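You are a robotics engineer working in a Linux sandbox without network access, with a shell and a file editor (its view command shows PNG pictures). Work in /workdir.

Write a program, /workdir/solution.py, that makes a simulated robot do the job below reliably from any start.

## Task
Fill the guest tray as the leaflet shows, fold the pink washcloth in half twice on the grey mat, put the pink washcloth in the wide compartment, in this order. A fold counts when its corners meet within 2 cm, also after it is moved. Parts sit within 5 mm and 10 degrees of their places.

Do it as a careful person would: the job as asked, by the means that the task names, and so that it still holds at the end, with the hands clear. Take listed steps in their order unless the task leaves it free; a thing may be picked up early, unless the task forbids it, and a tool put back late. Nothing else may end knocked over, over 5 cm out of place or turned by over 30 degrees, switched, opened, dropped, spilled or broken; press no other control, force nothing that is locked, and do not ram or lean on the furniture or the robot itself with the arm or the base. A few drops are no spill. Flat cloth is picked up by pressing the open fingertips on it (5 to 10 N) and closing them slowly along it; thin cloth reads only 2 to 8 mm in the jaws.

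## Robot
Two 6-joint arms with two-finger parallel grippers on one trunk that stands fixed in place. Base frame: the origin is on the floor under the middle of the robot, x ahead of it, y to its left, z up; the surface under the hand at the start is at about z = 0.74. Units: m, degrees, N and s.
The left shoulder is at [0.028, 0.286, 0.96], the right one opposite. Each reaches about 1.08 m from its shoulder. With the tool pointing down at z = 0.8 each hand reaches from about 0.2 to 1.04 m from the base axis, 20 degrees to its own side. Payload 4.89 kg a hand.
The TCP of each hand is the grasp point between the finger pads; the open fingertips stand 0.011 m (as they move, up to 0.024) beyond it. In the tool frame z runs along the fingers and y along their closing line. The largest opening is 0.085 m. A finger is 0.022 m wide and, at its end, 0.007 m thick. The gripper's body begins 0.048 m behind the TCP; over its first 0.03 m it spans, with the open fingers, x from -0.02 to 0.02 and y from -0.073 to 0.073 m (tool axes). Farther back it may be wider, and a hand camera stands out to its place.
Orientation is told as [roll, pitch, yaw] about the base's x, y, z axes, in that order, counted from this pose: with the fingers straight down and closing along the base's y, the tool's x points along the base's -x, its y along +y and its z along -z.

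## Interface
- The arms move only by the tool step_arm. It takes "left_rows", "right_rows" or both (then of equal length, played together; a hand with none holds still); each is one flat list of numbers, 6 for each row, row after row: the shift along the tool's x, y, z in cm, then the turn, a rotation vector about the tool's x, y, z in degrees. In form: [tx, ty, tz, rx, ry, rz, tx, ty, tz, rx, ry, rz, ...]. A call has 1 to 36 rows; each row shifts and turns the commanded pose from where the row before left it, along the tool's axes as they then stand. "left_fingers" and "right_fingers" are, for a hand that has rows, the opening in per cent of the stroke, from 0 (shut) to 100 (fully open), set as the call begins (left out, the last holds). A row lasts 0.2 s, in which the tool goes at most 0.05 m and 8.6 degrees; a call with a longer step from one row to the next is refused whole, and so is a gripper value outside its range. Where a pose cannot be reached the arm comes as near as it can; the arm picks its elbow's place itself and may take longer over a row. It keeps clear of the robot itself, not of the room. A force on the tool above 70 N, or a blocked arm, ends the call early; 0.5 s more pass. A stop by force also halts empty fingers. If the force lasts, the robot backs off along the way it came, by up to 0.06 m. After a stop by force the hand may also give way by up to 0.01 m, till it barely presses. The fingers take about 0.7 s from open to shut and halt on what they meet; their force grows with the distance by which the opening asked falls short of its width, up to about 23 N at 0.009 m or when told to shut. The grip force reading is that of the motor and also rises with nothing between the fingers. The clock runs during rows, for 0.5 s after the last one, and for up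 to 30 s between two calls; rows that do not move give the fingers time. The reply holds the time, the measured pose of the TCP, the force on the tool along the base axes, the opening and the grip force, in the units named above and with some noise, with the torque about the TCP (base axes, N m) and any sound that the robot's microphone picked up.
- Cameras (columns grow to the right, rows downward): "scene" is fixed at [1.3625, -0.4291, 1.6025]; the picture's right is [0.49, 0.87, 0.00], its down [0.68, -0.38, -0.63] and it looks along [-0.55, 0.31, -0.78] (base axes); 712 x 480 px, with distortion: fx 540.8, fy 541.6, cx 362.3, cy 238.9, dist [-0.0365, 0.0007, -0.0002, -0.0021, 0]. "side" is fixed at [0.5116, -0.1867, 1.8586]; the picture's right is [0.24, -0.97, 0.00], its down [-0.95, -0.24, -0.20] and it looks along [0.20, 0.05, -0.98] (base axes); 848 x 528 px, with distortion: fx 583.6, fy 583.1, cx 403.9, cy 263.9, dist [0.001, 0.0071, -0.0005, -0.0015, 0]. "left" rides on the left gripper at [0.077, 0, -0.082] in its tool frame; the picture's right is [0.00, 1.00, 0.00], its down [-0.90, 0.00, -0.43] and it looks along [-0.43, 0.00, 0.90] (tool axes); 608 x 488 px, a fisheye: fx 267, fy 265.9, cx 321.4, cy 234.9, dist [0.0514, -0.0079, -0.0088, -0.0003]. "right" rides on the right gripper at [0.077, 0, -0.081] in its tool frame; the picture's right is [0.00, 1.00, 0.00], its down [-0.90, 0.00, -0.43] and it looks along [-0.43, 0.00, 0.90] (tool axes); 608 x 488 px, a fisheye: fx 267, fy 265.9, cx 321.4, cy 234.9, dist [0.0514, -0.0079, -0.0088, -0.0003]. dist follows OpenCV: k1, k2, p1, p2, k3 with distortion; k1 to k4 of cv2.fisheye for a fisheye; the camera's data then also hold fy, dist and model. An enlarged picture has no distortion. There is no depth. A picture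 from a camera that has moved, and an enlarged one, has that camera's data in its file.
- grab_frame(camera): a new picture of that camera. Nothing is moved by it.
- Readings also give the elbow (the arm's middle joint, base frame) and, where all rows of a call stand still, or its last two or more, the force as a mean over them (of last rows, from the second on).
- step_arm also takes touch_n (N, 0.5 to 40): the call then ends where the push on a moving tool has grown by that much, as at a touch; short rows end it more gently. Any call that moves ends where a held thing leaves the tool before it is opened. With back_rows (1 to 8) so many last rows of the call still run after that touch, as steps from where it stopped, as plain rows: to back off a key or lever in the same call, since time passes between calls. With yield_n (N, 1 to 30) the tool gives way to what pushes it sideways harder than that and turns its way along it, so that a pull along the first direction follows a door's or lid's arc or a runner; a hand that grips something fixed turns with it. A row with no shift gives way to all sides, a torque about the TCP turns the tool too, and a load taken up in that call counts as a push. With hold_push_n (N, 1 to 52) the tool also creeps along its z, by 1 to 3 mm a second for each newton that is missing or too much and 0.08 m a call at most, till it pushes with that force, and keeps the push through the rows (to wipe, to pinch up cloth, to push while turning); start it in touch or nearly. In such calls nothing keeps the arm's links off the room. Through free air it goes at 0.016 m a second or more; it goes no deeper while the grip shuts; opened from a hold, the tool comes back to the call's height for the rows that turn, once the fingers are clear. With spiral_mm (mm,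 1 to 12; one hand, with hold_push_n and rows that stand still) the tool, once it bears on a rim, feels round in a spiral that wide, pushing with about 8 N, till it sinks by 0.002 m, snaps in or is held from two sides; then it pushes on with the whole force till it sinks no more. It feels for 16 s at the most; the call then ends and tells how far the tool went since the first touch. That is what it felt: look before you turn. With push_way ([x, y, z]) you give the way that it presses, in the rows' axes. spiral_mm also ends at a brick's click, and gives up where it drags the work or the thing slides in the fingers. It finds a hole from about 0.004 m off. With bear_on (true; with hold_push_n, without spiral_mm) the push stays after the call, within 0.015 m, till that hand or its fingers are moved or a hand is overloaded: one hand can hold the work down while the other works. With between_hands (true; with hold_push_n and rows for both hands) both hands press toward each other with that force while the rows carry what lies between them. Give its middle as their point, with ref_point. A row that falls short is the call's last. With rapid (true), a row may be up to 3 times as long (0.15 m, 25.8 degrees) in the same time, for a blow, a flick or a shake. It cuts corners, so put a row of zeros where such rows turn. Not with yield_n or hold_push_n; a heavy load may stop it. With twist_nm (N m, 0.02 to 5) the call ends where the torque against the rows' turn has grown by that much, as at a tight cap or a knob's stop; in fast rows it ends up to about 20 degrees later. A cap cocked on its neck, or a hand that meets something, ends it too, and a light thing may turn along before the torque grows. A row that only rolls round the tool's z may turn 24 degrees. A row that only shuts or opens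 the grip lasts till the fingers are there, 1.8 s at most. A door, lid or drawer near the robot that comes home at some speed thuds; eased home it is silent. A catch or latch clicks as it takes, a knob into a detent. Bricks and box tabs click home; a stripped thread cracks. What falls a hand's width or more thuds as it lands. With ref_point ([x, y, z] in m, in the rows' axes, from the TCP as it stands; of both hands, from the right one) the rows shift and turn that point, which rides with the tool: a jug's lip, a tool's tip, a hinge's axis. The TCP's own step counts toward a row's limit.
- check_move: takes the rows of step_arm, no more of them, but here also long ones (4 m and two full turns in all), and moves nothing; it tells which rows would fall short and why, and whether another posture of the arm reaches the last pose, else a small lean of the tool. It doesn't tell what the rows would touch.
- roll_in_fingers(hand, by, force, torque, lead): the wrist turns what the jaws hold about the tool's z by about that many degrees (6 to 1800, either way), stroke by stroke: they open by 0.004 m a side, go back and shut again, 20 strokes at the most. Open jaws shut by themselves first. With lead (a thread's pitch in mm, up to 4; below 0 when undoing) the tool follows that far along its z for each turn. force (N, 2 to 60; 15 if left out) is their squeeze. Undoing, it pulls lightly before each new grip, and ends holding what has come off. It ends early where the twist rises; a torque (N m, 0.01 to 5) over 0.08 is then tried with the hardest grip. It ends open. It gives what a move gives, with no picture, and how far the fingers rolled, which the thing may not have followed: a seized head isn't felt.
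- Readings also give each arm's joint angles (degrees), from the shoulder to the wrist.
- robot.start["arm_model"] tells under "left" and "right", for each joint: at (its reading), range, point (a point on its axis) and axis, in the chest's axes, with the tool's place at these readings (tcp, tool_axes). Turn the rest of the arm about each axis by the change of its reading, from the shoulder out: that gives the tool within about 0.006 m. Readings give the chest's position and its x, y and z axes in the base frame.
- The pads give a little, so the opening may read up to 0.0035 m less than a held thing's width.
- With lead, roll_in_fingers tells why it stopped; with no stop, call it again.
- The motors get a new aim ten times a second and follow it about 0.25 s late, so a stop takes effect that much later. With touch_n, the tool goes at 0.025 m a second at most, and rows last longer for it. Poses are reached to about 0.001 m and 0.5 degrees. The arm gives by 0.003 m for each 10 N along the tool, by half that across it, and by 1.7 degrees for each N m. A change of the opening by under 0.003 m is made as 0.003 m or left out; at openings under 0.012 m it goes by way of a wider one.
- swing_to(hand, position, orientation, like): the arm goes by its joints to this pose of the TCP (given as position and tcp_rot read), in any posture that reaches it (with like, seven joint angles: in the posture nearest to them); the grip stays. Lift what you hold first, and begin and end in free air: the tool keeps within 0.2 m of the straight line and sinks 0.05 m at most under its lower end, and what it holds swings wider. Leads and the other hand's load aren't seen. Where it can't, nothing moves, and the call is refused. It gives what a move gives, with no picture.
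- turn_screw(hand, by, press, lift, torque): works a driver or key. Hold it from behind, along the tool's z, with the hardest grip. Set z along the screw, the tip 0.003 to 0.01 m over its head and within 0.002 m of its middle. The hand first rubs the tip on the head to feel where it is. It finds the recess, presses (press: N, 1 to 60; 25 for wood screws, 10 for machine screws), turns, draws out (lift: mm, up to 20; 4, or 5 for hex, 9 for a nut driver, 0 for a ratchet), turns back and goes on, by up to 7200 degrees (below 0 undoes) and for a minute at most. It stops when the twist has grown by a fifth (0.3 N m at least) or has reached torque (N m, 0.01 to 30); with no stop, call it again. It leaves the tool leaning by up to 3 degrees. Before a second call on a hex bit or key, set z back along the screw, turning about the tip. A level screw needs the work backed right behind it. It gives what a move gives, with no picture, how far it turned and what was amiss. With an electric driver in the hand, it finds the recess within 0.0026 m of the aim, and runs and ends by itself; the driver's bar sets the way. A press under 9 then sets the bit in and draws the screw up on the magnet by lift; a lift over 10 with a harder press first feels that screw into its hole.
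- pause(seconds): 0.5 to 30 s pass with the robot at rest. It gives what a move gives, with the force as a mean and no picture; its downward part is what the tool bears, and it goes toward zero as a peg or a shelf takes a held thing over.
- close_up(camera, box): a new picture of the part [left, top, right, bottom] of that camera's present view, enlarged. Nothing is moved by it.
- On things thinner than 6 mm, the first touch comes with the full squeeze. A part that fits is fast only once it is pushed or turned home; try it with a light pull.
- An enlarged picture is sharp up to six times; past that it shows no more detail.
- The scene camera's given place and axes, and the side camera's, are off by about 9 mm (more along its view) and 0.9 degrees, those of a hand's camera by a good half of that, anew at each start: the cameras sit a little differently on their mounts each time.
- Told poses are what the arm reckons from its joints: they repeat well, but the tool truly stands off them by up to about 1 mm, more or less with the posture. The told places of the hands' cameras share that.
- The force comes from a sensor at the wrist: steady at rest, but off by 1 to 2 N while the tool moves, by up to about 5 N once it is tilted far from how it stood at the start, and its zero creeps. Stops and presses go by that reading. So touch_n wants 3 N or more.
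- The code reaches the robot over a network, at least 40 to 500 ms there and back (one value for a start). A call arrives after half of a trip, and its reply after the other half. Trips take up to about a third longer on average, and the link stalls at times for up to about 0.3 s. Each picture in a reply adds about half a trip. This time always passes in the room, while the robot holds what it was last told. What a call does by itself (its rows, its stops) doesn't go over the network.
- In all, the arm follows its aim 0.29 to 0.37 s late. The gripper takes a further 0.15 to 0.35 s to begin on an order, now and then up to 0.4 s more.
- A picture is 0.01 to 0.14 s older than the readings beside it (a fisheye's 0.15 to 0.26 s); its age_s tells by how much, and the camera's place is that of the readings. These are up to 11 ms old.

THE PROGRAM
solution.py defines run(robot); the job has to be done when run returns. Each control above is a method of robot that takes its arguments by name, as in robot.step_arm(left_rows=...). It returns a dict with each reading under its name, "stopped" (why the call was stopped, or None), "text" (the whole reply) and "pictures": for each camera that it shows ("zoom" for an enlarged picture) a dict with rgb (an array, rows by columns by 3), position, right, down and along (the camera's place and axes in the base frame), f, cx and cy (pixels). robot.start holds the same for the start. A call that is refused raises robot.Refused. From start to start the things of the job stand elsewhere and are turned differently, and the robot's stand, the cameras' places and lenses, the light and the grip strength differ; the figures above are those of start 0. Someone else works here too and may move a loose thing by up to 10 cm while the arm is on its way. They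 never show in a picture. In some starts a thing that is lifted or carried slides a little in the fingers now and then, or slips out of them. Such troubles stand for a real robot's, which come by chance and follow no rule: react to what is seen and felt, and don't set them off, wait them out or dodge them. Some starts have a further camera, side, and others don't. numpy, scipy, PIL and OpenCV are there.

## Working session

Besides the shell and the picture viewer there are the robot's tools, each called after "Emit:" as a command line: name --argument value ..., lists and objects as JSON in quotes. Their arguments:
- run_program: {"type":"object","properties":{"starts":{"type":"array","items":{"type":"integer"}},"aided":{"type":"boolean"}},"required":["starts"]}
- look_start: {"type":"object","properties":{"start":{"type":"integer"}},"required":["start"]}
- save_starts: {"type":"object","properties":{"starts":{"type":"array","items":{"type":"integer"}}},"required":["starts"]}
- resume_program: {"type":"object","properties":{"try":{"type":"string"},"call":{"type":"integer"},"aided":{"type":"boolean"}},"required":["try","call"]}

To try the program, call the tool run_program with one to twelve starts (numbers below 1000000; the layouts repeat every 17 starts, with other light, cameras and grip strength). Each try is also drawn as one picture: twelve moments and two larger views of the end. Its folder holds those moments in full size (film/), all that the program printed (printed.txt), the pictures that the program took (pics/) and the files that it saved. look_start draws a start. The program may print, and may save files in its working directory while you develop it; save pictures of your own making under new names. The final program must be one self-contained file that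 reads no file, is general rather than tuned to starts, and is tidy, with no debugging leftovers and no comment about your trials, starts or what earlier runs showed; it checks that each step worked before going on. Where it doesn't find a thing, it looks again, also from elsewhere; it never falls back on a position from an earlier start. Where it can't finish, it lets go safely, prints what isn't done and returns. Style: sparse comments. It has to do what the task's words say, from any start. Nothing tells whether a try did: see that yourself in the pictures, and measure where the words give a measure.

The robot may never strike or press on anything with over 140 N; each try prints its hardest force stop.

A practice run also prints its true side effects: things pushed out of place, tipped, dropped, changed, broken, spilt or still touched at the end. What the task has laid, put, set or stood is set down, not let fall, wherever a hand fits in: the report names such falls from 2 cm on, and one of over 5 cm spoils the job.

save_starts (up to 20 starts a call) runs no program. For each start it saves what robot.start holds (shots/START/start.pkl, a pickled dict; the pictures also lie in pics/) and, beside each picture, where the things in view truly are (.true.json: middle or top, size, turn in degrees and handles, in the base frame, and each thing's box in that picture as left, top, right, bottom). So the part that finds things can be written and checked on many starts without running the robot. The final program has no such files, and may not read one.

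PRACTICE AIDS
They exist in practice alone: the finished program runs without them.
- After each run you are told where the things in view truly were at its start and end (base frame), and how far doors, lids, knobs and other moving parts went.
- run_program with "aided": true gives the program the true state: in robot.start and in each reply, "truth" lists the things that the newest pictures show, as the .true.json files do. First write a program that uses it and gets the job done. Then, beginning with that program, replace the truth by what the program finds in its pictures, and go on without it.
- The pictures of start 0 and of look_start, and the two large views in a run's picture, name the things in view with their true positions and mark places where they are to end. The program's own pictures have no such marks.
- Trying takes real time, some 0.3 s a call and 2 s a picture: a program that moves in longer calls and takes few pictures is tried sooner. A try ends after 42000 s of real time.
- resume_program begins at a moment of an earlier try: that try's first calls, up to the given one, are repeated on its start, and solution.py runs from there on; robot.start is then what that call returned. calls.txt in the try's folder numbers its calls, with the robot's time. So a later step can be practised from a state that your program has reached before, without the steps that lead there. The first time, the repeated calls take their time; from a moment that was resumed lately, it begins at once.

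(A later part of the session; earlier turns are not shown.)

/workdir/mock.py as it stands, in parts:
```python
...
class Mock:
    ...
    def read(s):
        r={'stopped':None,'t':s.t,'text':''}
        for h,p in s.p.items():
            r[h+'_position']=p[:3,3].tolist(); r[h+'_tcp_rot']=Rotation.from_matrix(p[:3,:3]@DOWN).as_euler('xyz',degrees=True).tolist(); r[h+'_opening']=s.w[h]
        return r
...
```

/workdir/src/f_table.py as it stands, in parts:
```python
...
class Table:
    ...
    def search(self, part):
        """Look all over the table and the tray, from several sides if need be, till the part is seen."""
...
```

Emit:
run_program --starts '[49,57,83,84,85,86,88,89,90,92,94,95]' --aided true

```text
start 49: the program ran to its end; ended at 556 s after 266 calls; force stops 0; side effects: none; picture: runs/030_start49/film.png
truly, at the start (base frame, m): guest tray middle [0.92, -0.279, 0.754], turned 72.0 degrees; travel shampoo bottle middle [0.729, 0.423, 0.781], turned 114.0 degrees; travel conditioner bottle middle [0.676, 0.025, 0.781], turned -174.0 degrees; travel lotion bottle middle [0.695, 0.109, 0.781], turned -60.0 degrees; nail brush middle [0.673, -0.188, 0.754], turned 99.0 degrees; lip balm middle [0.743, 0.283, 0.768], turned -9.0 degrees; rinsing cup middle [0.668, -0.06, 0.778], turned 173.0 degrees; soap dish middle [0.869, 0.019, 0.751], turned -14.0 degrees; guest soap middle [0.742, 0.01, 0.751], turned 92.0 degrees; cup lid middle [0.708, -0.374, 0.753], turned 121.0 degrees; pink washcloth middle [0.947, 0.233, 0.746], its own corners [[0.804, 0.359, 0.746], [0.819, 0.1, 0.746], [1.081, 0.111, 0.746], [1.066, 0.371, 0.746]], 100% lying open; grey mat top [0.935, 0.245, 0.743], turned -90.0 degrees; wide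 compartment top [0.897, -0.352, 0.746], turned 72.0 degrees
truly, at the end (base frame, m): guest tray middle [0.921, -0.279, 0.754], turned 72.0 degrees; travel shampoo bottle middle [0.871, -0.207, 0.787], turned 96.0 degrees; travel conditioner bottle middle [0.885, -0.161, 0.787], turned -162.0 degrees; travel lotion bottle middle [0.9, -0.116, 0.787], turned -78.0 degrees; nail brush middle [0.928, -0.198, 0.76], turned 73.0 degrees; lip balm middle [0.949, -0.13, 0.774], turned -28.0 degrees; rinsing cup middle [0.99, -0.235, 0.784], turned 154.0 degrees; soap dish middle [1.013, -0.164, 0.757], turned -108.0 degrees; guest soap middle [1.012, -0.164, 0.769], turned -108.0 degrees; cup lid middle [0.99, -0.234, 0.828], turned 134.0 degrees; pink washcloth middle [0.859, 0.186, 0.755], its own corners [[0.909, 0.114, 0.763], [0.923, 0.118, 0.759], [0.923, 0.121, 0.746], [0.914, 0.135, 0.765]], 29% lying open; grey mat top [0.935, 0.245, 0.743], turned -90.0 degrees; wide compartment top [0.897, -0.352, 0.746], turned 72.0 degrees
[34] t86 brush spiral 0.001 
[91] t198 balm spiral 0.000 
[125] t258 tray moved 0.000 err -0.8 -0.2 -1.4 yaw 0.4 lean 0.0/0 z 0.74
Stopped: trial over. Not done: fold it again, put it in the wide compartment.
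real 1624 s, calls 266

start 57: the program ran to its end; ended at 526 s after 246 calls; force stops 0; side effects: none; picture: runs/030_start57/film.png
truly, at the start (base frame, m): guest tray middle [0.903, -0.168, 0.754], turned -89.0 degrees; travel shampoo bottle middle [0.635, 0.109, 0.781], turned 11.0 degrees; travel conditioner bottle middle [0.649, 0.305, 0.781], turned 51.0 degrees; travel lotion bottle middle [0.628, 0.188, 0.781], turned 84.0 degrees; nail brush middle [0.734, -0.388, 0.754], turned 104.0 degrees; lip balm middle [0.699, 0.299, 0.768], turned 80.0 degrees; rinsing cup middle [0.616, -0.003, 0.778], turned -45.0 degrees; soap dish middle [0.73, -0.058, 0.751], turned -68.0 degrees; guest soap middle [0.651, -0.206, 0.751], turned -17.0 degrees; cup lid middle [0.742, -0.25, 0.753], turned 84.0 degrees; pink washcloth middle [0.887, 0.194, 0.746], its own corners [[0.746, 0.323, 0.746], [0.756, 0.063, 0.746], [1.019, 0.069, 0.746], [1.009, 0.329, 0.746]], 100% lying open; grey mat top [0.885, 0.195, 0.743], turned -90.0 degrees; wide compartment top [0.902, -0.092, 0.746], turned -89.0 degrees
truly, at the end (base frame, m): guest tray middle [0.903, -0.168, 0.754], turned -89.0 degrees; travel shampoo bottle middle [0.973, -0.22, 0.787], turned -49.0 degrees; travel conditioner bottle middle [0.975, -0.268, 0.787], turned -39.0 degrees; travel lotion bottle middle [0.976, -0.316, 0.787], turned 54.0 degrees; nail brush middle [0.923, -0.247, 0.76], turned 91.0 degrees; lip balm middle [0.922, -0.32, 0.774], turned 50.0 degrees; rinsing cup middle [0.852, -0.232, 0.784], turned -60.0 degrees; soap dish middle [0.853, -0.308, 0.757], turned -89.0 degrees; guest soap middle [0.853, -0.307, 0.769], turned -89.0 degrees; cup lid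 middle [0.852, -0.232, 0.828], turned 84.0 degrees; pink washcloth middle [0.817, 0.134, 0.755], its own corners [[0.878, 0.064, 0.761], [0.879, 0.069, 0.753], [0.878, 0.076, 0.746], [0.875, 0.078, 0.764]], 27% lying open; grey mat top [0.885, 0.195, 0.743], turned -90.0 degrees; wide compartment top [0.902, -0.092, 0.746], turned -89.0 degrees
[88] t188 balm spiral -0.000 
Stopped: trial over. Not done: fold it again, put it in the wide compartment.
real 1536 s, calls 246

start 83: the program ran to its end; ended at 636 s after 283 calls; force stops 0; side effects: none; picture: runs/030_start83/film.png
truly, at the start (base frame, m): guest tray middle [0.92, -0.279, 0.754], turned 72.0 degrees; travel shampoo bottle middle [0.729, 0.423, 0.781], turned 114.0 degrees; travel conditioner bottle middle [0.676, 0.025, 0.781], turned -174.0 degrees; travel lotion bottle middle [0.695, 0.109, 0.781], turned -60.0 degrees; nail brush middle [0.673, -0.188, 0.754], turned 99.0 degrees; lip balm middle [0.743, 0.283, 0.768], turned -9.0 degrees; rinsing cup middle [0.668, -0.06, 0.778], turned 173.0 degrees; soap dish middle [0.869, 0.019, 0.751], turned -14.0 degrees; guest soap middle [0.742, 0.01, 0.751], turned 92.0 degrees; cup lid middle [0.708, -0.374, 0.753], turned 121.0 degrees; pink washcloth middle [0.947, 0.233, 0.746], its own corners [[0.804, 0.359, 0.746], [0.819, 0.1, 0.746], [1.081, 0.111, 0.746], [1.066, 0.371, 0.746]], 100% lying open; grey mat top [0.935, 0.245, 0.743], turned -90.0 degrees; wide compartment top [0.897, -0.352, 0.746], turned 72.0 degrees
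truly, at the end (base frame, m): guest tray middle [0.92, -0.279, 0.754], turned 72.0 degrees; travel shampoo bottle middle [0.87, -0.207, 0.787], turned 98.0 degrees; travel conditioner bottle middle [0.885, -0.161, 0.787], turned -163.0 degrees; travel lotion bottle middle [0.899, -0.116, 0.787], turned -79.0 degrees; nail brush middle [0.927, -0.198, 0.76], turned 72.0 degrees; lip balm middle [0.949, -0.13, 0.774], turned -27.0 degrees; rinsing cup middle [0.989, -0.234, 0.784], turned 154.0 degrees; soap dish middle [1.011, -0.163, 0.757], turned -108.0 degrees; guest soap middle [1.011, -0.163, 0.769], turned -108.0 degrees; cup lid middle [0.99, -0.235, 0.828], turned 132.0 degrees; pink washcloth middle [0.862, 0.182, 0.755], its own corners [[0.919, 0.113, 0.762], [0.924, 0.117, 0.756], [0.924, 0.123, 0.746], [0.927, 0.134, 0.766]], 29% lying open; grey mat top [0.935, 0.245, 0.743], turned -90.0 degrees; wide compartment top [0.897, -0.352, 0.746], turned 72.0 degrees
Stopped: trial over. Not done: fold it again, put it in the wide compartment.
real 1715 s, calls 283

start 84: the program ran to its end; ended at 537 s after 261 calls; force stops 0; side effects: none; picture: runs/030_start84/film.png
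truly, at the start (base frame, m): guest tray middle [0.897, -0.133, 0.754], turned -91.0 degrees; travel shampoo bottle middle [0.631, 0.213, 0.781], turned -97.0 degrees; travel conditioner bottle middle [0.687, 0.212, 0.781], turned -25.0 degrees; travel lotion bottle middle [0.675, 0.309, 0.781], turned -89.0 degrees; nail brush middle [0.677, -0.397, 0.754], turned 62.0 degrees; lip balm middle [0.646, 0.058, 0.768], turned -3.0 degrees; rinsing cup middle [0.705, 0.027, 0.778], turned -10.0 degrees; soap dish middle [0.655, -0.074, 0.751], turned 172.0 degrees; guest soap middle [0.729, -0.164, 0.751], turned -103.0 degrees; cup lid middle [0.665, -0.263, 0.753], turned -76.0 degrees; pink washcloth middle [0.894, 0.236, 0.746], its own corners [[0.754, 0.365, 0.746], [0.762, 0.106, 0.746], [1.025, 0.111, 0.746], [1.016, 0.371, 0.746]], 100% lying open; grey mat top [0.885, 0.245, 0.743], turned -90.0 degrees; wide compartment top [0.898, -0.057, 0.746], turned -91.0 degrees
truly, at the end (base frame, m): guest tray middle [0.897, -0.133, 0.754], turned -91.0 degrees; travel shampoo bottle middle [0.965, -0.187, 0.787], turned -159.0 degrees; travel conditioner bottle middle [0.964, -0.236, 0.787], turned -103.0 degrees; travel lotion bottle middle [0.963, -0.283, 0.787], turned -136.0 degrees; nail brush middle [0.913, -0.212, 0.76], turned 89.0 degrees; lip balm middle [0.912, -0.284, 0.774], turned -19.0 degrees; rinsing cup middle [0.844, -0.194, 0.784], turned -26.0 degrees; soap dish middle [0.842, -0.27, 0.757], turned 89.0 degrees; guest soap middle [0.841, -0.269, 0.769], turned -91.0 degrees; cup lid middle [0.843, -0.195, 0.828], turned -77.0 degrees; pink washcloth middle [0.811, 0.179, 0.755], its own corners [[0.867, 0.105, 0.757], [0.872, 0.109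, 0.752], [0.873, 0.121, 0.746], [0.865, 0.122, 0.764]], 29% lying open; grey mat top [0.885, 0.245, 0.743], turned -90.0 degrees; wide compartment top [0.898, -0.057, 0.746], turned -91.0 degrees; leaflet middle [1.18, -0.003, 0.873], turned -89.0 degrees
   [63] stopped: stopped in row 3 (right hand): the held thing left the tool; the commanded pose is now the measured one
Looking again: stopped in row 3 (right hand): the held thing left the tool; the commanded pose is now the measured one
Stopped: trial over. Not done: fold it again, put it in the wide compartment.
real 1558 s, calls 261

start 85: the program ran to its end; ended at 560 s after 262 calls; force stops 0; side effects: none; picture: runs/030_start85/film.png
truly, at the start (base frame, m): guest tray middle [0.858, -0.238, 0.754], turned -85.0 degrees; travel shampoo bottle middle [0.651, -0.009, 0.781], turned -52.0 degrees; travel conditioner bottle middle [0.677, 0.077, 0.781], turned -32.0 degrees; travel lotion bottle middle [0.656, 0.23, 0.781], turned 52.0 degrees; nail brush middle [0.667, -0.343, 0.754], turned 1.0 degrees; lip balm middle [0.647, 0.177, 0.768], turned 144.0 degrees; rinsing cup middle [0.676, -0.083, 0.778], turned -66.0 degrees; soap dish middle [0.657, -0.162, 0.751], turned -89.0 degrees; guest soap middle [0.679, -0.251, 0.751], turned -96.0 degrees; cup lid middle [0.762, -0.518, 0.753], turned -50.0 degrees; pink washcloth middle [0.881, 0.135, 0.746], its own corners [[0.737, 0.261, 0.746], [0.753, 0.001, 0.746], [1.015, 0.013, 0.746], [1.0, 0.273, 0.746]], 100% lying open; grey mat top [0.885, 0.145, 0.743], turned -90.0 degrees; wide compartment top [0.852, -0.162, 0.746], turned -85.0 degrees
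truly, at the end (base frame, m): guest tray middle [0.858, -0.238, 0.754], turned -85.0 degrees; travel shampoo bottle middle [0.933, -0.285, 0.787], turned -108.0 degrees; travel conditioner bottle middle [0.937, -0.333, 0.787], turned -118.0 degrees; travel lotion bottle middle [0.94, -0.38, 0.787], turned -4.0 degrees; nail brush middle [0.883, -0.315, 0.76], turned -85.0 degrees; lip balm middle [0.888, -0.386, 0.774], turned 103.0 degrees; rinsing cup middle [0.811, -0.305, 0.784], turned -92.0 degrees; soap dish middle [0.817, -0.379, 0.757], turned -85.0 degrees; guest soap middle [0.817, -0.38, 0.769], turned -85.0 degrees; cup lid middle [0.812, -0.305, 0.828], turned -30.0 degrees; pink washcloth middle [0.813, 0.079, 0.756], its own corners [[0.871, 0.006, 0.759], [0.873, 0.017, 0.752], [0.878, 0.022, 0.746], [0.872, 0.019, 0.764]], 28% lying open; grey mat top [0.885, 0.145, 0.743], turned -90.0 degrees; wide compartment top [0.852, -0.162, 0.746], turned -85.0 degrees
Stopped: trial over. Not done: fold it again, put it in the wide compartment.
real 1630 s, calls 262

start 86: the program ran to its end; ended at 575 s after 253 calls; force stops 0; side effects: none; picture: runs/030_start86/film.png
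truly, at the start (base frame, m): guest tray middle [0.908, -0.192, 0.754], turned -92.0 degrees; travel shampoo bottle middle [0.661, 0.272, 0.781], turned -86.0 degrees; travel conditioner bottle middle [0.644, 0.076, 0.781], turned 113.0 degrees; travel lotion bottle middle [0.686, 0.171, 0.781], turned -52.0 degrees; nail brush middle [0.707, -0.242, 0.754], turned -16.0 degrees; lip balm middle [0.663, 0.226, 0.768], turned -136.0 degrees; rinsing cup middle [0.658, -0.021, 0.778], turned 76.0 degrees; soap dish middle [0.722, -0.116, 0.751], turned -113.0 degrees; guest soap middle [0.727, -0.327, 0.751], turned 83.0 degrees; cup lid middle [0.776, -0.47, 0.753], turned -48.0 degrees; pink washcloth middle [0.891, 0.183, 0.746], its own corners [[0.756, 0.316, 0.746], [0.756, 0.057, 0.746], [1.019, 0.054, 0.746], [1.018, 0.314, 0.746]], 100% lying open; grey mat top [0.885, 0.195, 0.743], turned -90.0 degrees; wide compartment top [0.911, -0.116, 0.746], turned -92.0 degrees
truly, at the end (base frame, m): guest tray middle [0.908, -0.192, 0.754], turned -92.0 degrees; travel shampoo bottle middle [0.977, -0.247, 0.787], turned -44.0 degrees; travel conditioner bottle middle [0.974, -0.295, 0.787], turned 35.0 degrees; travel lotion bottle middle [0.973, -0.343, 0.787], turned -84.0 degrees; nail brush middle [0.924, -0.272, 0.76], turned -92.0 degrees; lip balm middle [0.921, -0.343, 0.774], turned 162.0 degrees; rinsing cup middle [0.854, -0.253, 0.784], turned 59.0 degrees; soap dish middle [0.852, -0.327, 0.757], turned -92.0 degrees; guest soap middle [0.851, -0.328, 0.769], turned 88.0 degrees; cup lid middle [0.855, -0.253, 0.828], turned -35.0 degrees; pink washcloth middle [0.814, 0.129, 0.755], its own corners [[0.873, 0.059, 0.759], [0.872, 0.062,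 0.752], [0.878, 0.071, 0.746], [0.873, 0.069, 0.765]], 28% lying open; grey mat top [0.885, 0.195, 0.743], turned -90.0 degrees; wide compartment top [0.911, -0.116, 0.746], turned -92.0 degrees; leaflet middle [1.146, -0.136, 0.873], turned -90.0 degrees
Looking again: the hand met something beside the guest soap
[62] t146 soap review 0.054 err -1.8 -0.4  0.0 yaw -0.1 lean 0.0/0 z 0.74
Stopped: trial over. Not done: fold it again, put it in the wide compartment.
real 1601 s, calls 253

start 88: the program ran to its end; ended at 611 s after 266 calls; force stops 0; side effects: none; picture: runs/030_start88/film.png
truly, at the start (base frame, m): guest tray middle [0.887, -0.214, 0.754], turned -85.0 degrees; travel shampoo bottle middle [0.684, 0.388, 0.781], turned -66.0 degrees; travel conditioner bottle middle [0.645, 0.064, 0.781], turned 146.0 degrees; travel lotion bottle middle [0.67, 0.205, 0.781], turned 159.0 degrees; nail brush middle [0.677, -0.27, 0.754], turned -8.0 degrees; lip balm middle [0.736, -0.003, 0.768], turned -51.0 degrees; rinsing cup middle [0.655, -0.021, 0.778], turned 2.0 degrees; soap dish middle [0.704, -0.108, 0.751], turned 167.0 degrees; guest soap middle [0.671, -0.199, 0.751], turned -67.0 degrees; cup lid middle [0.682, -0.395, 0.753], turned 88.0 degrees; pink washcloth middle [0.887, 0.194, 0.746], its own corners [[0.746, 0.323, 0.746], [0.756, 0.063, 0.746], [1.019, 0.069, 0.746], [1.009, 0.329, 0.746]], 100% lying open; grey mat top [0.885, 0.195, 0.743], turned -90.0 degrees; wide compartment top [0.88, -0.139, 0.746], turned -85.0 degrees
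truly, at the end (base frame, m): guest tray middle [0.887, -0.214, 0.754], turned -85.0 degrees; travel shampoo bottle middle [0.961, -0.262, 0.787], turned -166.0 degrees; travel conditioner bottle middle [0.965, -0.31, 0.787], turned 105.0 degrees; travel lotion bottle middle [0.97, -0.357, 0.787], turned 118.0 degrees; nail brush middle [0.912, -0.292, 0.76], turned -86.0 degrees; lip balm middle [0.917, -0.364, 0.774], turned -76.0 degrees; rinsing cup middle [0.841, -0.281, 0.784], turned -22.0 degrees; soap dish middle [0.846, -0.356, 0.757], turned -85.0 degrees; guest soap middle [0.847, -0.356, 0.769], turned -85.0 degrees; cup lid middle [0.841, -0.281, 0.828], turned 107.0 degrees; pink washcloth middle [0.814, 0.13, 0.755], its own corners [[0.87, 0.058, 0.759], [0.879, 0.065, 0.755], [0.877, 0.072, 0.746], [0.871, 0.072, 0.764]], 27% lying open; grey mat top [0.885, 0.195, 0.743], turned -90.0 degrees; wide compartment top [0.88, -0.139, 0.746], turned -85.0 degrees; leaflet middle [1.17, -0.11, 0.873], turned -90.0 degrees
[148] t328 condi examined 1.332 err  0.3 -0.2 -0.9 lean 0.1/0 z 0.74
Stopped: trial over. Not done: fold it again, put it in the wide compartment.
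real 1680 s, calls 266

start 89: the program ran to its end; ended at 592 s after 279 calls; force stops 0; side effects: none; picture: runs/030_start89/film.png
truly, at the start (base frame, m): guest tray middle [0.892, -0.193, 0.754], turned -84.0 degrees; travel shampoo bottle middle [0.683, 0.064, 0.781], turned 1.0 degrees; travel conditioner bottle middle [0.68, 0.149, 0.781], turned 140.0 degrees; travel lotion bottle middle [0.668, 0.269, 0.781], turned -164.0 degrees; nail brush middle [0.699, -0.29, 0.754], turned -118.0 degrees; lip balm middle [0.637, 0.079, 0.768], turned -68.0 degrees; rinsing cup middle [0.659, -0.028, 0.778], turned -34.0 degrees; soap dish middle [0.672, -0.115, 0.751], turned -90.0 degrees; guest soap middle [0.668, -0.187, 0.751], turned 108.0 degrees; cup lid middle [0.723, -0.455, 0.753], turned 52.0 degrees; pink washcloth middle [0.887, 0.194, 0.746], its own corners [[0.746, 0.323, 0.746], [0.756, 0.063, 0.746], [1.019, 0.069, 0.746], [1.009, 0.329, 0.746]], 100% lying open; grey mat top [0.885, 0.195, 0.743], turned -90.0 degrees; wide compartment top [0.885, -0.117, 0.746], turned -84.0 degrees
truly, at the end (base frame, m): guest tray middle [0.892, -0.193, 0.754], turned -84.0 degrees; travel shampoo bottle middle [0.967, -0.239, 0.787], turned -53.0 degrees; travel conditioner bottle middle [0.972, -0.287, 0.787], turned 71.0 degrees; travel lotion bottle middle [0.977, -0.333, 0.787], turned 157.0 degrees; nail brush middle [0.918, -0.27, 0.76], turned -84.0 degrees; lip balm middle [0.926, -0.341, 0.774], turned -92.0 degrees; rinsing cup middle [0.847, -0.26, 0.784], turned -46.0 degrees; soap dish middle [0.855, -0.335, 0.757], turned -85.0 degrees; guest soap middle [0.854, -0.336, 0.769], turned 96.0 degrees;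 cup lid middle [0.847, -0.261, 0.828], turned 73.0 degrees; pink washcloth middle [0.813, 0.132, 0.755], its own corners [[0.872, 0.064, 0.761], [0.875, 0.066, 0.754], [0.876, 0.072, 0.746], [0.872, 0.077, 0.765]], 27% lying open; grey mat top [0.885, 0.195, 0.743], turned -90.0 degrees; wide compartment top [0.885, -0.117, 0.746], turned -84.0 degrees; leaflet middle [1.163, -0.118, 0.873], turned -85.0 degrees
   [28] stopped: stopped in row 5 (right hand): the held thing left the tool; the commanded pose is now the measured one
Looking again: stopped in row 5 (right hand): the held thing left the tool; the commanded pose is now the measured one
Stopped: trial over. Not done: fold it again, put it in the wide compartment.
real 1659 s, calls 279

start 90: the program ran to its end; ended at 526 s after 245 calls; force stops 0; side effects: none; picture: runs/030_start90/film.png
truly, at the start (base frame, m): guest tray middle [0.899, -0.142, 0.754], turned -95.0 degrees; travel shampoo bottle middle [0.62, 0.081, 0.781], turned 170.0 degrees; travel conditioner bottle middle [0.685, 0.252, 0.781], turned -160.0 degrees; travel lotion bottle middle [0.665, 0.334, 0.781], turned -143.0 degrees; nail brush middle [0.709, -0.239, 0.754], turned 166.0 degrees; lip balm middle [0.691, 0.161, 0.768], turned -87.0 degrees; rinsing cup middle [0.72, 0.041, 0.778], turned 69.0 degrees; soap dish middle [0.675, -0.063, 0.751], turned -66.0 degrees; guest soap middle [0.698, -0.149, 0.751], turned -107.0 degrees; cup lid middle [0.646, -0.421, 0.753], turned -72.0 degrees; pink washcloth middle [0.896, 0.231, 0.746], its own corners [[0.754, 0.359, 0.746], [0.766, 0.099, 0.746], [1.028, 0.107, 0.746], [1.017, 0.367, 0.746]], 100% lying open; grey mat top [0.885, 0.245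, 0.743], turned -90.0 degrees; wide compartment top [0.905, -0.067, 0.746], turned -95.0 degrees
truly, at the end (base frame, m): guest tray middle [0.899, -0.143, 0.754], turned -95.0 degrees; travel shampoo bottle middle [0.964, -0.201, 0.787], turned -150.0 degrees; travel conditioner bottle middle [0.961, -0.25, 0.787], turned 120.0 degrees; travel lotion bottle middle [0.956, -0.298, 0.787], turned 166.0 degrees; nail brush middle [0.911, -0.224, 0.76], turned 86.0 degrees; lip balm middle [0.905, -0.296, 0.774], turned -121.0 degrees; rinsing cup middle [0.842, -0.201, 0.784], turned 49.0 degrees; soap dish middle [0.836, -0.277, 0.757], turned -94.0 degrees; guest soap middle [0.836, -0.277, 0.769], turned -95.0 degrees; cup lid middle [0.842, -0.2, 0.828], turned -47.0 degrees; pink washcloth middle [0.813, 0.179, 0.755], its own corners [[0.873, 0.11, 0.761], [0.871, 0.11, 0.752], [0.876, 0.121, 0.746], [0.872, 0.123, 0.765]], 28% lying open; grey mat top [0.885, 0.245, 0.743], turned -90.0 degrees; wide compartment top [0.905, -0.068, 0.746], turned -95.0 degrees
Stopped: trial over. Not done: fold it again, put it in the wide compartment.
real 1534 s, calls 245

start 92: the program ran to its end; ended at 568 s after 262 calls; force stops 0; side effects: none; picture: runs/030_start92/film.png
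truly, at the start (base frame, m): guest tray middle [0.878, -0.219, 0.754], turned -85.0 degrees; travel shampoo bottle middle [0.671, 0.211, 0.781], turned -57.0 degrees; travel conditioner bottle middle [0.668, 0.354, 0.781], turned 1.0 degrees; travel lotion bottle middle [0.666, 0.053, 0.781], turned -99.0 degrees; nail brush middle [0.724, -0.286, 0.754], turned -94.0 degrees; lip balm middle [0.686, 0.269, 0.768], turned 94.0 degrees; rinsing cup middle [0.688, -0.022, 0.778], turned -83.0 degrees; soap dish middle [0.673, -0.101, 0.751], turned -97.0 degrees; guest soap middle [0.656, -0.187, 0.751], turned -106.0 degrees; cup lid middle [0.687, -0.434, 0.753], turned -22.0 degrees; pink washcloth middle [0.884, 0.183, 0.746], its own corners [[0.742, 0.311, 0.746], [0.754, 0.051, 0.746], [1.016, 0.059, 0.746], [1.005, 0.319, 0.746]], 100% lying open; grey mat top [0.885, 0.195, 0.743], turned -90.0 degrees; wide compartment top [0.872, -0.144, 0.746], turned -85.0 degrees
truly, at the end (base frame, m): guest tray middle [0.878, -0.219, 0.754], turned -85.0 degrees; travel shampoo bottle middle [0.953, -0.266, 0.787], turned -127.0 degrees; travel conditioner bottle middle [0.957, -0.314, 0.787], turned -99.0 degrees; travel lotion bottle middle [0.961, -0.361, 0.787], turned -140.0 degrees; nail brush middle [0.904, -0.296, 0.76], turned -85.0 degrees; lip balm middle [0.91, -0.368, 0.774], turned 39.0 degrees; rinsing cup middle [0.832, -0.287, 0.784], turned -108.0 degrees; soap dish middle [0.839, -0.361, 0.757], turned -85.0 degrees; guest soap middle [0.839, -0.361, 0.769], turned -85.0 degrees; cup lid middle [0.833, -0.286, 0.828], turned -2.0 degrees; pink washcloth middle [0.812, 0.136, 0.755], its own corners [[0.865, 0.065, 0.759], [0.876, 0.064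, 0.756], [0.875, 0.073, 0.746], [0.863, 0.08, 0.767]], 29% lying open; grey mat top [0.885, 0.195, 0.743], turned -90.0 degrees; wide compartment top [0.872, -0.144, 0.746], turned -85.0 degrees; leaflet middle [1.142, -0.114, 0.873], turned -91.0 degrees
Stopped: trial over. Not done: fold it again, put it in the wide compartment.
real 1669 s, calls 262

start 94: the program ran to its end; ended at 574 s after 249 calls; force stops 0; side effects: none; picture: runs/030_start94/film.png
truly, at the start (base frame, m): guest tray middle [0.901, -0.317, 0.754], turned -81.0 degrees; travel shampoo bottle middle [0.706, 0.145, 0.781], turned 2.0 degrees; travel conditioner bottle middle [0.683, 0.015, 0.781], turned -149.0 degrees; travel lotion bottle middle [0.698, -0.064, 0.781], turned 4.0 degrees; nail brush middle [0.693, -0.391, 0.754], turned 30.0 degrees; lip balm middle [0.629, -0.082, 0.768], turned 171.0 degrees; rinsing cup middle [0.679, -0.141, 0.778], turned -3.0 degrees; soap dish middle [0.713, -0.217, 0.751], turned -89.0 degrees; guest soap middle [0.651, -0.296, 0.751], turned -118.0 degrees; cup lid middle [0.669, -0.493, 0.753], turned 24.0 degrees; pink washcloth middle [0.887, 0.094, 0.746], its own corners [[0.746, 0.223, 0.746], [0.756, -0.037, 0.746], [1.019, -0.031, 0.746], [1.009, 0.229, 0.746]], 100% lying open; grey mat top [0.885, 0.095, 0.743], turned -90.0 degrees; wide compartment top [0.89, -0.242, 0.746], turned -81.0 degrees
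truly, at the end (base frame, m): guest tray middle [0.901, -0.317, 0.754], turned -81.0 degrees; travel shampoo bottle middle [0.978, -0.359, 0.787], turned -49.0 degrees; travel conditioner bottle middle [0.986, -0.408, 0.787], turned 160.0 degrees; travel lotion bottle middle [0.993, -0.455, 0.787], turned -32.0 degrees; nail brush middle [0.93, -0.393, 0.76], turned 99.0 degrees; lip balm middle [0.942, -0.464, 0.774], turned 149.0 degrees; rinsing cup middle [0.859, -0.387, 0.784], turned -25.0 degrees; soap dish middle [0.87, -0.462, 0.757], turned -81.0 degrees; guest soap middle [0.871, -0.461, 0.769], turned -81.0 degrees; cup lid middle [0.86, -0.387, 0.828], turned 32.0 degrees; pink washcloth middle [0.814, 0.029, 0.755], its own corners [[0.873, -0.043, 0.762], [0.876, -0.037, 0.754], [0.876, -0.031, 0.746], [0.871, -0.026, 0.765]], 28% lying open; grey mat top [0.885, 0.095, 0.743], turned -90.0 degrees; wide compartment top [0.89, -0.242, 0.746], turned -81.0 degrees; leaflet middle [1.169, -0.211, 0.873], turned -95.0 degrees
[36] t96 brush seated 0.647 err  0.1 -1.2  0.4 yaw -0.7 lean 0.4/0 z 0.746
[130] t286 lotio examined 1.102 err  0.1 -1.2 -0.6 lean 0.0/0 z 0.74
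Stopped: trial over. Not done: fold it again, put it in the wide compartment.
real 1652 s, calls 249

start 95: the program ran to its end; ended at 522 s after 271 calls; force stops 0; side effects: none; picture: runs/030_start95/film.png
truly, at the start (base frame, m): guest tray middle [0.843, -0.342, 0.754], turned 88.0 degrees; travel shampoo bottle middle [0.65, 0.13, 0.781], turned 52.0 degrees; travel conditioner bottle middle [0.863, -0.012, 0.781], turned -127.0 degrees; travel lotion bottle middle [0.81, -0.08, 0.781], turned 118.0 degrees; nail brush middle [0.689, -0.009, 0.754], turned 6.0 degrees; lip balm middle [0.678, 0.304, 0.768], turned -77.0 degrees; rinsing cup middle [0.939, -0.09, 0.778], turned 139.0 degrees; soap dish middle [0.675, -0.087, 0.751], turned 15.0 degrees; guest soap middle [0.678, -0.205, 0.751], turned -70.0 degrees; cup lid middle [0.673, -0.333, 0.753], turned -33.0 degrees; pink washcloth middle [0.894, 0.201, 0.746], its own corners [[0.749, 0.325, 0.746], [0.767, 0.066, 0.746], [1.029, 0.081, 0.746], [1.011, 0.34, 0.746]], 100% lying open; grey mat top [0.885, 0.195, 0.743], turned -90.0 degrees; wide compartment top [0.841, -0.418, 0.746], turned 88.0 degrees
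truly, at the end (base frame, m): guest tray middle [0.843, -0.342, 0.754], turned 88.0 degrees; travel shampoo bottle middle [0.775, -0.287, 0.787], turned 84.0 degrees; travel conditioner bottle middle [0.777, -0.239, 0.787], turned -85.0 degrees; travel lotion bottle middle [0.778, -0.191, 0.787], turned 114.0 degrees; nail brush middle [0.828, -0.263, 0.76], turned -92.0 degrees; lip balm middle [0.831, -0.191, 0.774], turned -107.0 degrees; rinsing cup middle [0.898, -0.281, 0.784], turned 123.0 degrees; soap dish middle [0.9, -0.205, 0.757], turned 88.0 degrees; guest soap middle [0.9, -0.206, 0.769], turned -92.0 degrees; cup lid middle [0.898, -0.281, 0.828], turned -20.0 degrees; pink washcloth middle [0.811, 0.131, 0.755], its own corners [[0.867, 0.059, 0.76], [0.874, 0.064, 0.755], [0.874, 0.073, 0.746], [0.865, 0.071, 0.765]], 28% lying open; grey mat top [0.885, 0.195, 0.743], turned -90.0 degrees; wide compartment top [0.841, -0.418, 0.746], turned 88.0 degrees
[114] t219 lid at -0.568 err  7.2 88.1  0.6 lean 0.0/0 z 0.74
Looking again: the cup lid is not between the fingers
[117] t224 lid review 0.088 err -0.5  0.2  0.5 lean 0.0/0 z 0.74
   [181] stopped: stopped in row 10 (right hand): the held thing left the tool; the commanded pose is now the measured one
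Looking again: stopped in row 10 (right hand): the held thing left the tool; the commanded pose is now the measured one
Stopped: trial over. Not done: fold it again, put it in the wide compartment.
real 1560 s, calls 271
```

```bash
cd /workdir && python3 q2.py 030 && cat > q3.py <<'E'
import re,glob,sys,numpy as np
def nums(s): return [np.array(list(map(float,m.split()))) for m in re.findall(r'\((-?\d+ -?\d+(?: -?\d+)?)\)',s)]
from collections import defaultdict
G=defaultdict(list)
for d in sorted(glob.glob('runs/%s_*'%sys.argv[1])):
    L=open(d+'/notes.txt').read().split('STATE fold1')[1].splitlines()
    prev=None; F=None
    for l in L:
        if ' down ' in l: print(d[-7:],'down',l.split(' l(')[1])
        if ' away ' in l: prev=np.array(nums(l)[:4])[[2,1,0,3]]
        if ' touch ' in l: F=l.split(' F')[-1]
        if ' moved ' in l: F+=l.split(' F')[-1]
        if ' stroke ' in l:
            c=np.array(nums(l)[:4])[[2,1,0,3]]; k=re.search(r'stroke (\S+ \S+ \S+)',l).group(1)
            G[k].append(((c-prev)[:,1],(c-prev)[:,0],F)); prev=c
for k,v in G.items():
    print(k)
    for y,x,F in v: print('   dy',y.astype(int),'dx',x.astype(int),F)
E
python3 q3.py 030
```

```text
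030_start49 | c0-inner 39 c3-inner 45 est 44 | shut c0 y22 z38 c3 y35 z6 tipz 10 w8.7/8.1 | down c0 7 z43 c3 27 z36| unroll L3 50 L4 39 | estL -128 L1 -125 L2 -127 | tip-L1 44 | o 2 6 -5
030_start57 | c0-inner 45 c3-inner 51 est 48 | shut c0 y21 z31 c3 y28 z9 tipz 7 w8.6/7.9 | down c0 14 z40 c3 27 z29| unroll L3 60 L4 51 | estL -123 L1 -119 L2 -123 | tip-L1 43 | o 6 17 8
030_start83 | c0-inner 42 c3-inner 50 est 48 | shut c0 y25 z39 c3 y37 z6 tipz 8 w7.5/7.5 | down c0 19 z45 c3 33 z29| unroll L3 50 L4 39 | estL -127 L1 -122 L2 -126 | tip-L1 42 | o 4 8 -3
030_start84 | c0-inner 41 c3-inner 50 est 48 | shut c0 y13 z53 c3 y38 z6 tipz 8 w7.5/7.5 | down c0 -15 z67 c3 37 z31| unroll L3 62 L4 53 | estL -130 L1 -124 L2 -131 | tip-L1 42 | o 12 20 11
030_start85 | c0-inner 42 c3-inner 49 est 47 | shut c0 y23 z26 c3 y36 z6 tipz 7 w8.1/8.1 | down c0 13 z39 c3 33 z32| unroll L3 63 L4 51 | estL -127 L1 -123 L2 -128 | tip-L1 40 | o 5 23 11
030_start86 | c0-inner 40 c3-inner 50 est 49 | shut c0 y18 z45 c3 y37 z6 tipz 7 w8.4/7.7 | down c0 8 z50 c3 33 z34| unroll L3 56 L4 49 | estL -130 L1 -124 L2 -131 | tip-L1 44 | o 7 12 5
030_start88 | c0-inner 40 c3-inner 51 est 48 | shut c0 y21 z47 c3 y38 z6 tipz 8 w9.9/8.1 | down c0 6 z56 c3 37 z31| unroll L3 58 L4 50 | estL -130 L1 -123 L2 -131 | tip-L1 40 | o 7 18 10
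030_start89 | c0-inner 43 c3-inner 51 est 48 | shut c0 y27 z20 c3 y32 z7 tipz 7 w8.5/8.5 | down c0 19 z36 c3 30 z29| unroll L3 54 L4 43 | estL -128 L1 -124 L2 -129 | tip-L1 43 | o 5 11 0
030_start90 | c0-inner 42 c3-inner 53 est 48 | shut c0 y17 z33 c3 y33 z11 tipz 8 w8.0/8.0 | down c0 8 z42 c3 28 z29| unroll L3 53 L4 43 | estL -131 L1 -123 L2 -131 | tip-L1 42 | o 8 11 1
030_start92 | c0-inner 40 c3-inner 49 est 47 | shut c0 y6 z52 c3 y35 z8 tipz 8 w7.3/7.3 | down c0 0 z56 c3 31 z30| unroll L3 52 L4 45 | estL -130 L1 -122 L2 -129 | tip-L1 41 | o 8 11 4
030_start94 | c0-inner 40 c3-inner 49 est 47 | shut c0 y23 z25 c3 y29 z6 tipz 9 w8.4/8.4 | down c0 13 z37 c3 27 z29| unroll L3 56 L4 44 | estL -131 L1 -126 L2 -131 | tip-L1 42 | o 4 14 2
030_start95 | c0-inner 39 c3-inner 50 est 48 | shut c0 y28 z19 c3 y37 z6 tipz 8 w8.5/7.9 | down c0 12 z35 c3 32 z32| unroll L3 60 L4 53 | estL -129 L1 -122 L2 -130 | tip-L1 42 | o 8 18 11
start49 down -78 -81 21) w8.1 F[-1, -2, 3]
start57 down -68 -76 20) w7.9 F[0, 0, 3]
start83 down -75 -80 20) w7.5 F[1, -1, 3]
start84 down -68 -82 22) w7.5 F[0, -2, 5]
start85 down -66 -83 22) w8.1 F[-1, -1, 5]
start86 down -65 -80 22) w7.7 F[0, -2, 5]
start88 down -69 -83 22) w8.1 F[1, -2, 6]
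start89 down -70 -81 21) w8.5 F[0, 0, 4]
start90 down -66 -81 20) w8.0 F[0, 0, 4]
start92 down -69 -81 21) w7.3 F[0, -1, 5]
start94 down -64 -84 21) w8.4 F[-2, 1, 4]
start95 down -69 -80 22) w7.9 F[0, -2, 6]
A z27 by8
   dy [0 0 0 0] dx [0 0 0 0] [0, 0, -1][0, 0, -1]
   dy [0 0 0 0] dx [0 0 0 0] [0, 0, 1][0, -1, 1]
   dy [0 0 0 0] dx [0 0 0 0] [1, -1, 0][0, -1, 0]
   dy [0 0 0 0] dx [0 0 0 0] [0, 0, 0][0, -1, 0]
   dy [0 0 0 0] dx [0 0 0 0] [0, 0, 0][0, -1, 1]
   dy [0 0 0 1] dx [0 0 0 1] [0, 0, 0][0, -1, 0]
   dy [0 0 0 1] dx [0 0 0 0] [1, 0, 0][0, -1, -1]
   dy [0 0 0 0] dx [0 0 0 0] [0, 1, 1][-1, 0, 1]
   dy [0 0 0 0] dx [0 0 0 0] [0, 0, 0][0, 0, 0]
   dy [0 0 0 1] dx [0 0 0 1] [0, 0, 1][0, 0, 1]
   dy [0 0 0 0] dx [0 0 0 0] [-1, 0, 2][-2, 0, 2]
   dy [0 0 0 0] dx [0 0 0 0] [0, 0, 0][0, 0, 0]
B z27 by8
   dy [0 0 4 5] dx [ 0 -1  0  0] [0, 0, -1][0, 0, -1]
   dy [0 0 2 5] dx [0 0 2 2] [0, 0, 1][0, 0, 1]
   dy [0 0 0 4] dx [0 0 0 3] [0, -1, 0][1, -1, 0]
   dy [0 0 4 4] dx [ 0  0 -1 -1] [0, 0, 0][0, -1, 0]
   dy [0 0 3 3] dx [0 0 0 0] [0, 0, 0][0, -1, 0]
   dy [0 0 1 1] dx [ 0  0 -1 -1] [0, 0, 0][0, 0, -1]
   dy [0 0 3 4] dx [ 0 -1 -1  0] [0, -1, 0][2, -1, 0]
   dy [0 0 0 1] dx [0 0 0 1] [0, 1, 2][0, 0, 0]
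   dy [0 0 1 2] dx [ 0  0  0 -1] [0, 0, 0][0, 0, 0]
   dy [0 0 1 3] dx [ 0 -1 -3 -2] [0, 0, 1][0, 0, 0]
   dy [0 0 3 4] dx [ 0  0 -1  0] [-1, 0, 3][-1, 0, 2]
   dy [0 0 2 5] dx [ 0  0 -2  1] [0, 0, 0][0, -1, 0]
A z21 by-8
   dy [ 0 -1 -5 -5] dx [0 1 1 1] [0, 0, 0][0, 2, 1]
   dy [ 0 -1 -2 -3] dx [0 0 1 1] [-1, 0, 2][0, 1, 2]
   dy [ 0 -1 -5 -6] dx [ 0  0 -1  0] [1, -1, 1][0, 0, 1]
   dy [ 0  0 -1 -1] dx [ 0  0 -1  1] [-1, -1, 1][0, 1, 1]
   dy [ 0 -1 -4 -5] dx [0 0 0 0] [0, 0, 1][0, 0, 1]
   dy [ 0 -1 -5 -5] dx [0 0 0 1] [0, 0, 0][0, 0, 0]
   dy [ 0 -1 -5 -5] dx [0 0 0 0] [1, 0, 1][2, 0, 1]
   dy [ 0  0 -1 -2] dx [0 0 0 0] [1, 0, 1][0, 2, 1]
   dy [ 0  0 -4 -6] dx [ 0  0  0 -1] [0, 0, 1][0, 1, 1]
   dy [ 0 -3 -4 -5] dx [0 1 1 1] [0, 0, 2][0, 2, 2]
   dy [ 0 -1 -3 -5] dx [0 0 0 0] [-1, 1, 2][-1, 2, 2]
   dy [ 0  0 -4 -5] dx [0 0 1 2] [0, 0, 1][0, 1, 1]
B z21 by-8
   dy [ 0  0 -3 -3] dx [ 0  0 -1  1] [-1, 0, 1][0, 1, 0]
   dy [ 0 -1 -6 -6] dx [ 0  0 -1  1] [0, 0, 2][0, 1, 2]
   dy [ 0 -1 -1 -2] dx [0 1 1 2] [0, -1, 1][1, 0, 0]
   dy [ 0  0 -2 -4] dx [0 0 0 1] [-1, 0, 1][-1, 1, 1]
   dy [ 0 -1 -3 -3] dx [ 0  0 -1  1] [0, 0, 1][0, 0, 1]
   dy [ 0 -1 -4 -6] dx [ 0  0 -1  1] [1, -1, 1][1, 1, 1]
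   dy [ 0  0 -2 -4] dx [0 0 0 0] [1, 0, 1][2, 2, 1]
   dy [ 0 -1 -1 -4] dx [0 0 0 0] [0, 0, 2][1, 2, 2]
   dy [ 0 -4 -6 -6] dx [0 0 0 2] [0, 0, 1][0, 1, 0]
   dy [ 0  0  0 -2] dx [ 0  0 -1  0] [0, 0, 2][0, 1, 1]
   dy [ 0 -1 -6 -6] dx [0 0 0 1] [-2, 0, 3][-1, 2, 2]
   dy [ 0 -1 -4 -6] dx [0 0 0 0] [0, -1, 1][0, 0, 1]
A z20 by8
   dy [0 0 2 5] dx [ 0  0 -1 -1] [0, 1, 1][0, -2, 1]
   dy [0 1 2 6] dx [ 0  0 -1 -1] [0, 1, 2][0, -1, 2]
   dy [0 0 2 5] dx [ 0  0 -1 -1] [1, 0, 2][0, -2, 0]
   dy [0 0 1 7] dx [0 0 0 0] [-1, 0, 1][-1, -2, 1]
   dy [0 0 5 6] dx [0 0 0 0] [0, 0, 1][0, -2, 1]
   dy [0 0 6 8] dx [0 0 1 1] [0, 0, 1][0, -1, 1]
   dy [0 0 5 7] dx [0 0 0 0] [2, 0, 1][1, -2, 1]
   dy [0 0 3 5] dx [ 0  0 -1 -1] [1, 1, 2][0, 0, 1]
   dy [0 1 3 6] dx [ 0 -1 -1 -2] [1, 0, 2][0, -1, 1]
   dy [0 2 2 7] dx [ 0 -2 -1  0] [-1, 0, 2][0, -2, 2]
   dy [0 0 1 6] dx [ 0  0  0 -1] [-1, 1, 3][-2, -1, 3]
   dy [0 0 2 5] dx [0 0 0 0] [0, 0, 1][0, -2, 1]
B z20 by8
   dy [0 0 1 7] dx [ 0  0 -2  1] [0, 0, 1][0, -2, 2]
   dy [0 0 9 8] dx [0 0 1 1] [0, 0, 3][0, -1, 2]
   dy [0 0 2 7] dx [ 0 -1  0  2] [1, -1, 1][1, -2, 1]
   dy [0 0 2 6] dx [0 0 0 0] [0, 0, 2][0, -2, 1]
   dy [0 2 6 7] dx [ 0  0 -1  0] [1, 0, 2][1, -1, 2]
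   dy [0 0 2 4] dx [ 0  0 -1 -1] [0, 0, 2][0, -2, 2]
   dy [0 1 3 7] dx [ 0  0 -1  0] [0, 1, 2][2, -2, 1]
   dy [0 0 2 5] dx [0 0 0 1] [1, 1, 3][1, -1, 2]
   dy [0 0 6 7] dx [0 0 0 0] [0, 0, 3][1, -2, 2]
   dy [0 0 4 7] dx [ 0  0 -2  0] [0, 0, 2][-1, -2, 3]
   dy [0 0 7 8] dx [0 0 0 1] [-1, 0, 5][-2, 0, 3]
   dy [0 0 7 9] dx [0 0 0 0] [0, 0, 2][0, -2, 1]
```

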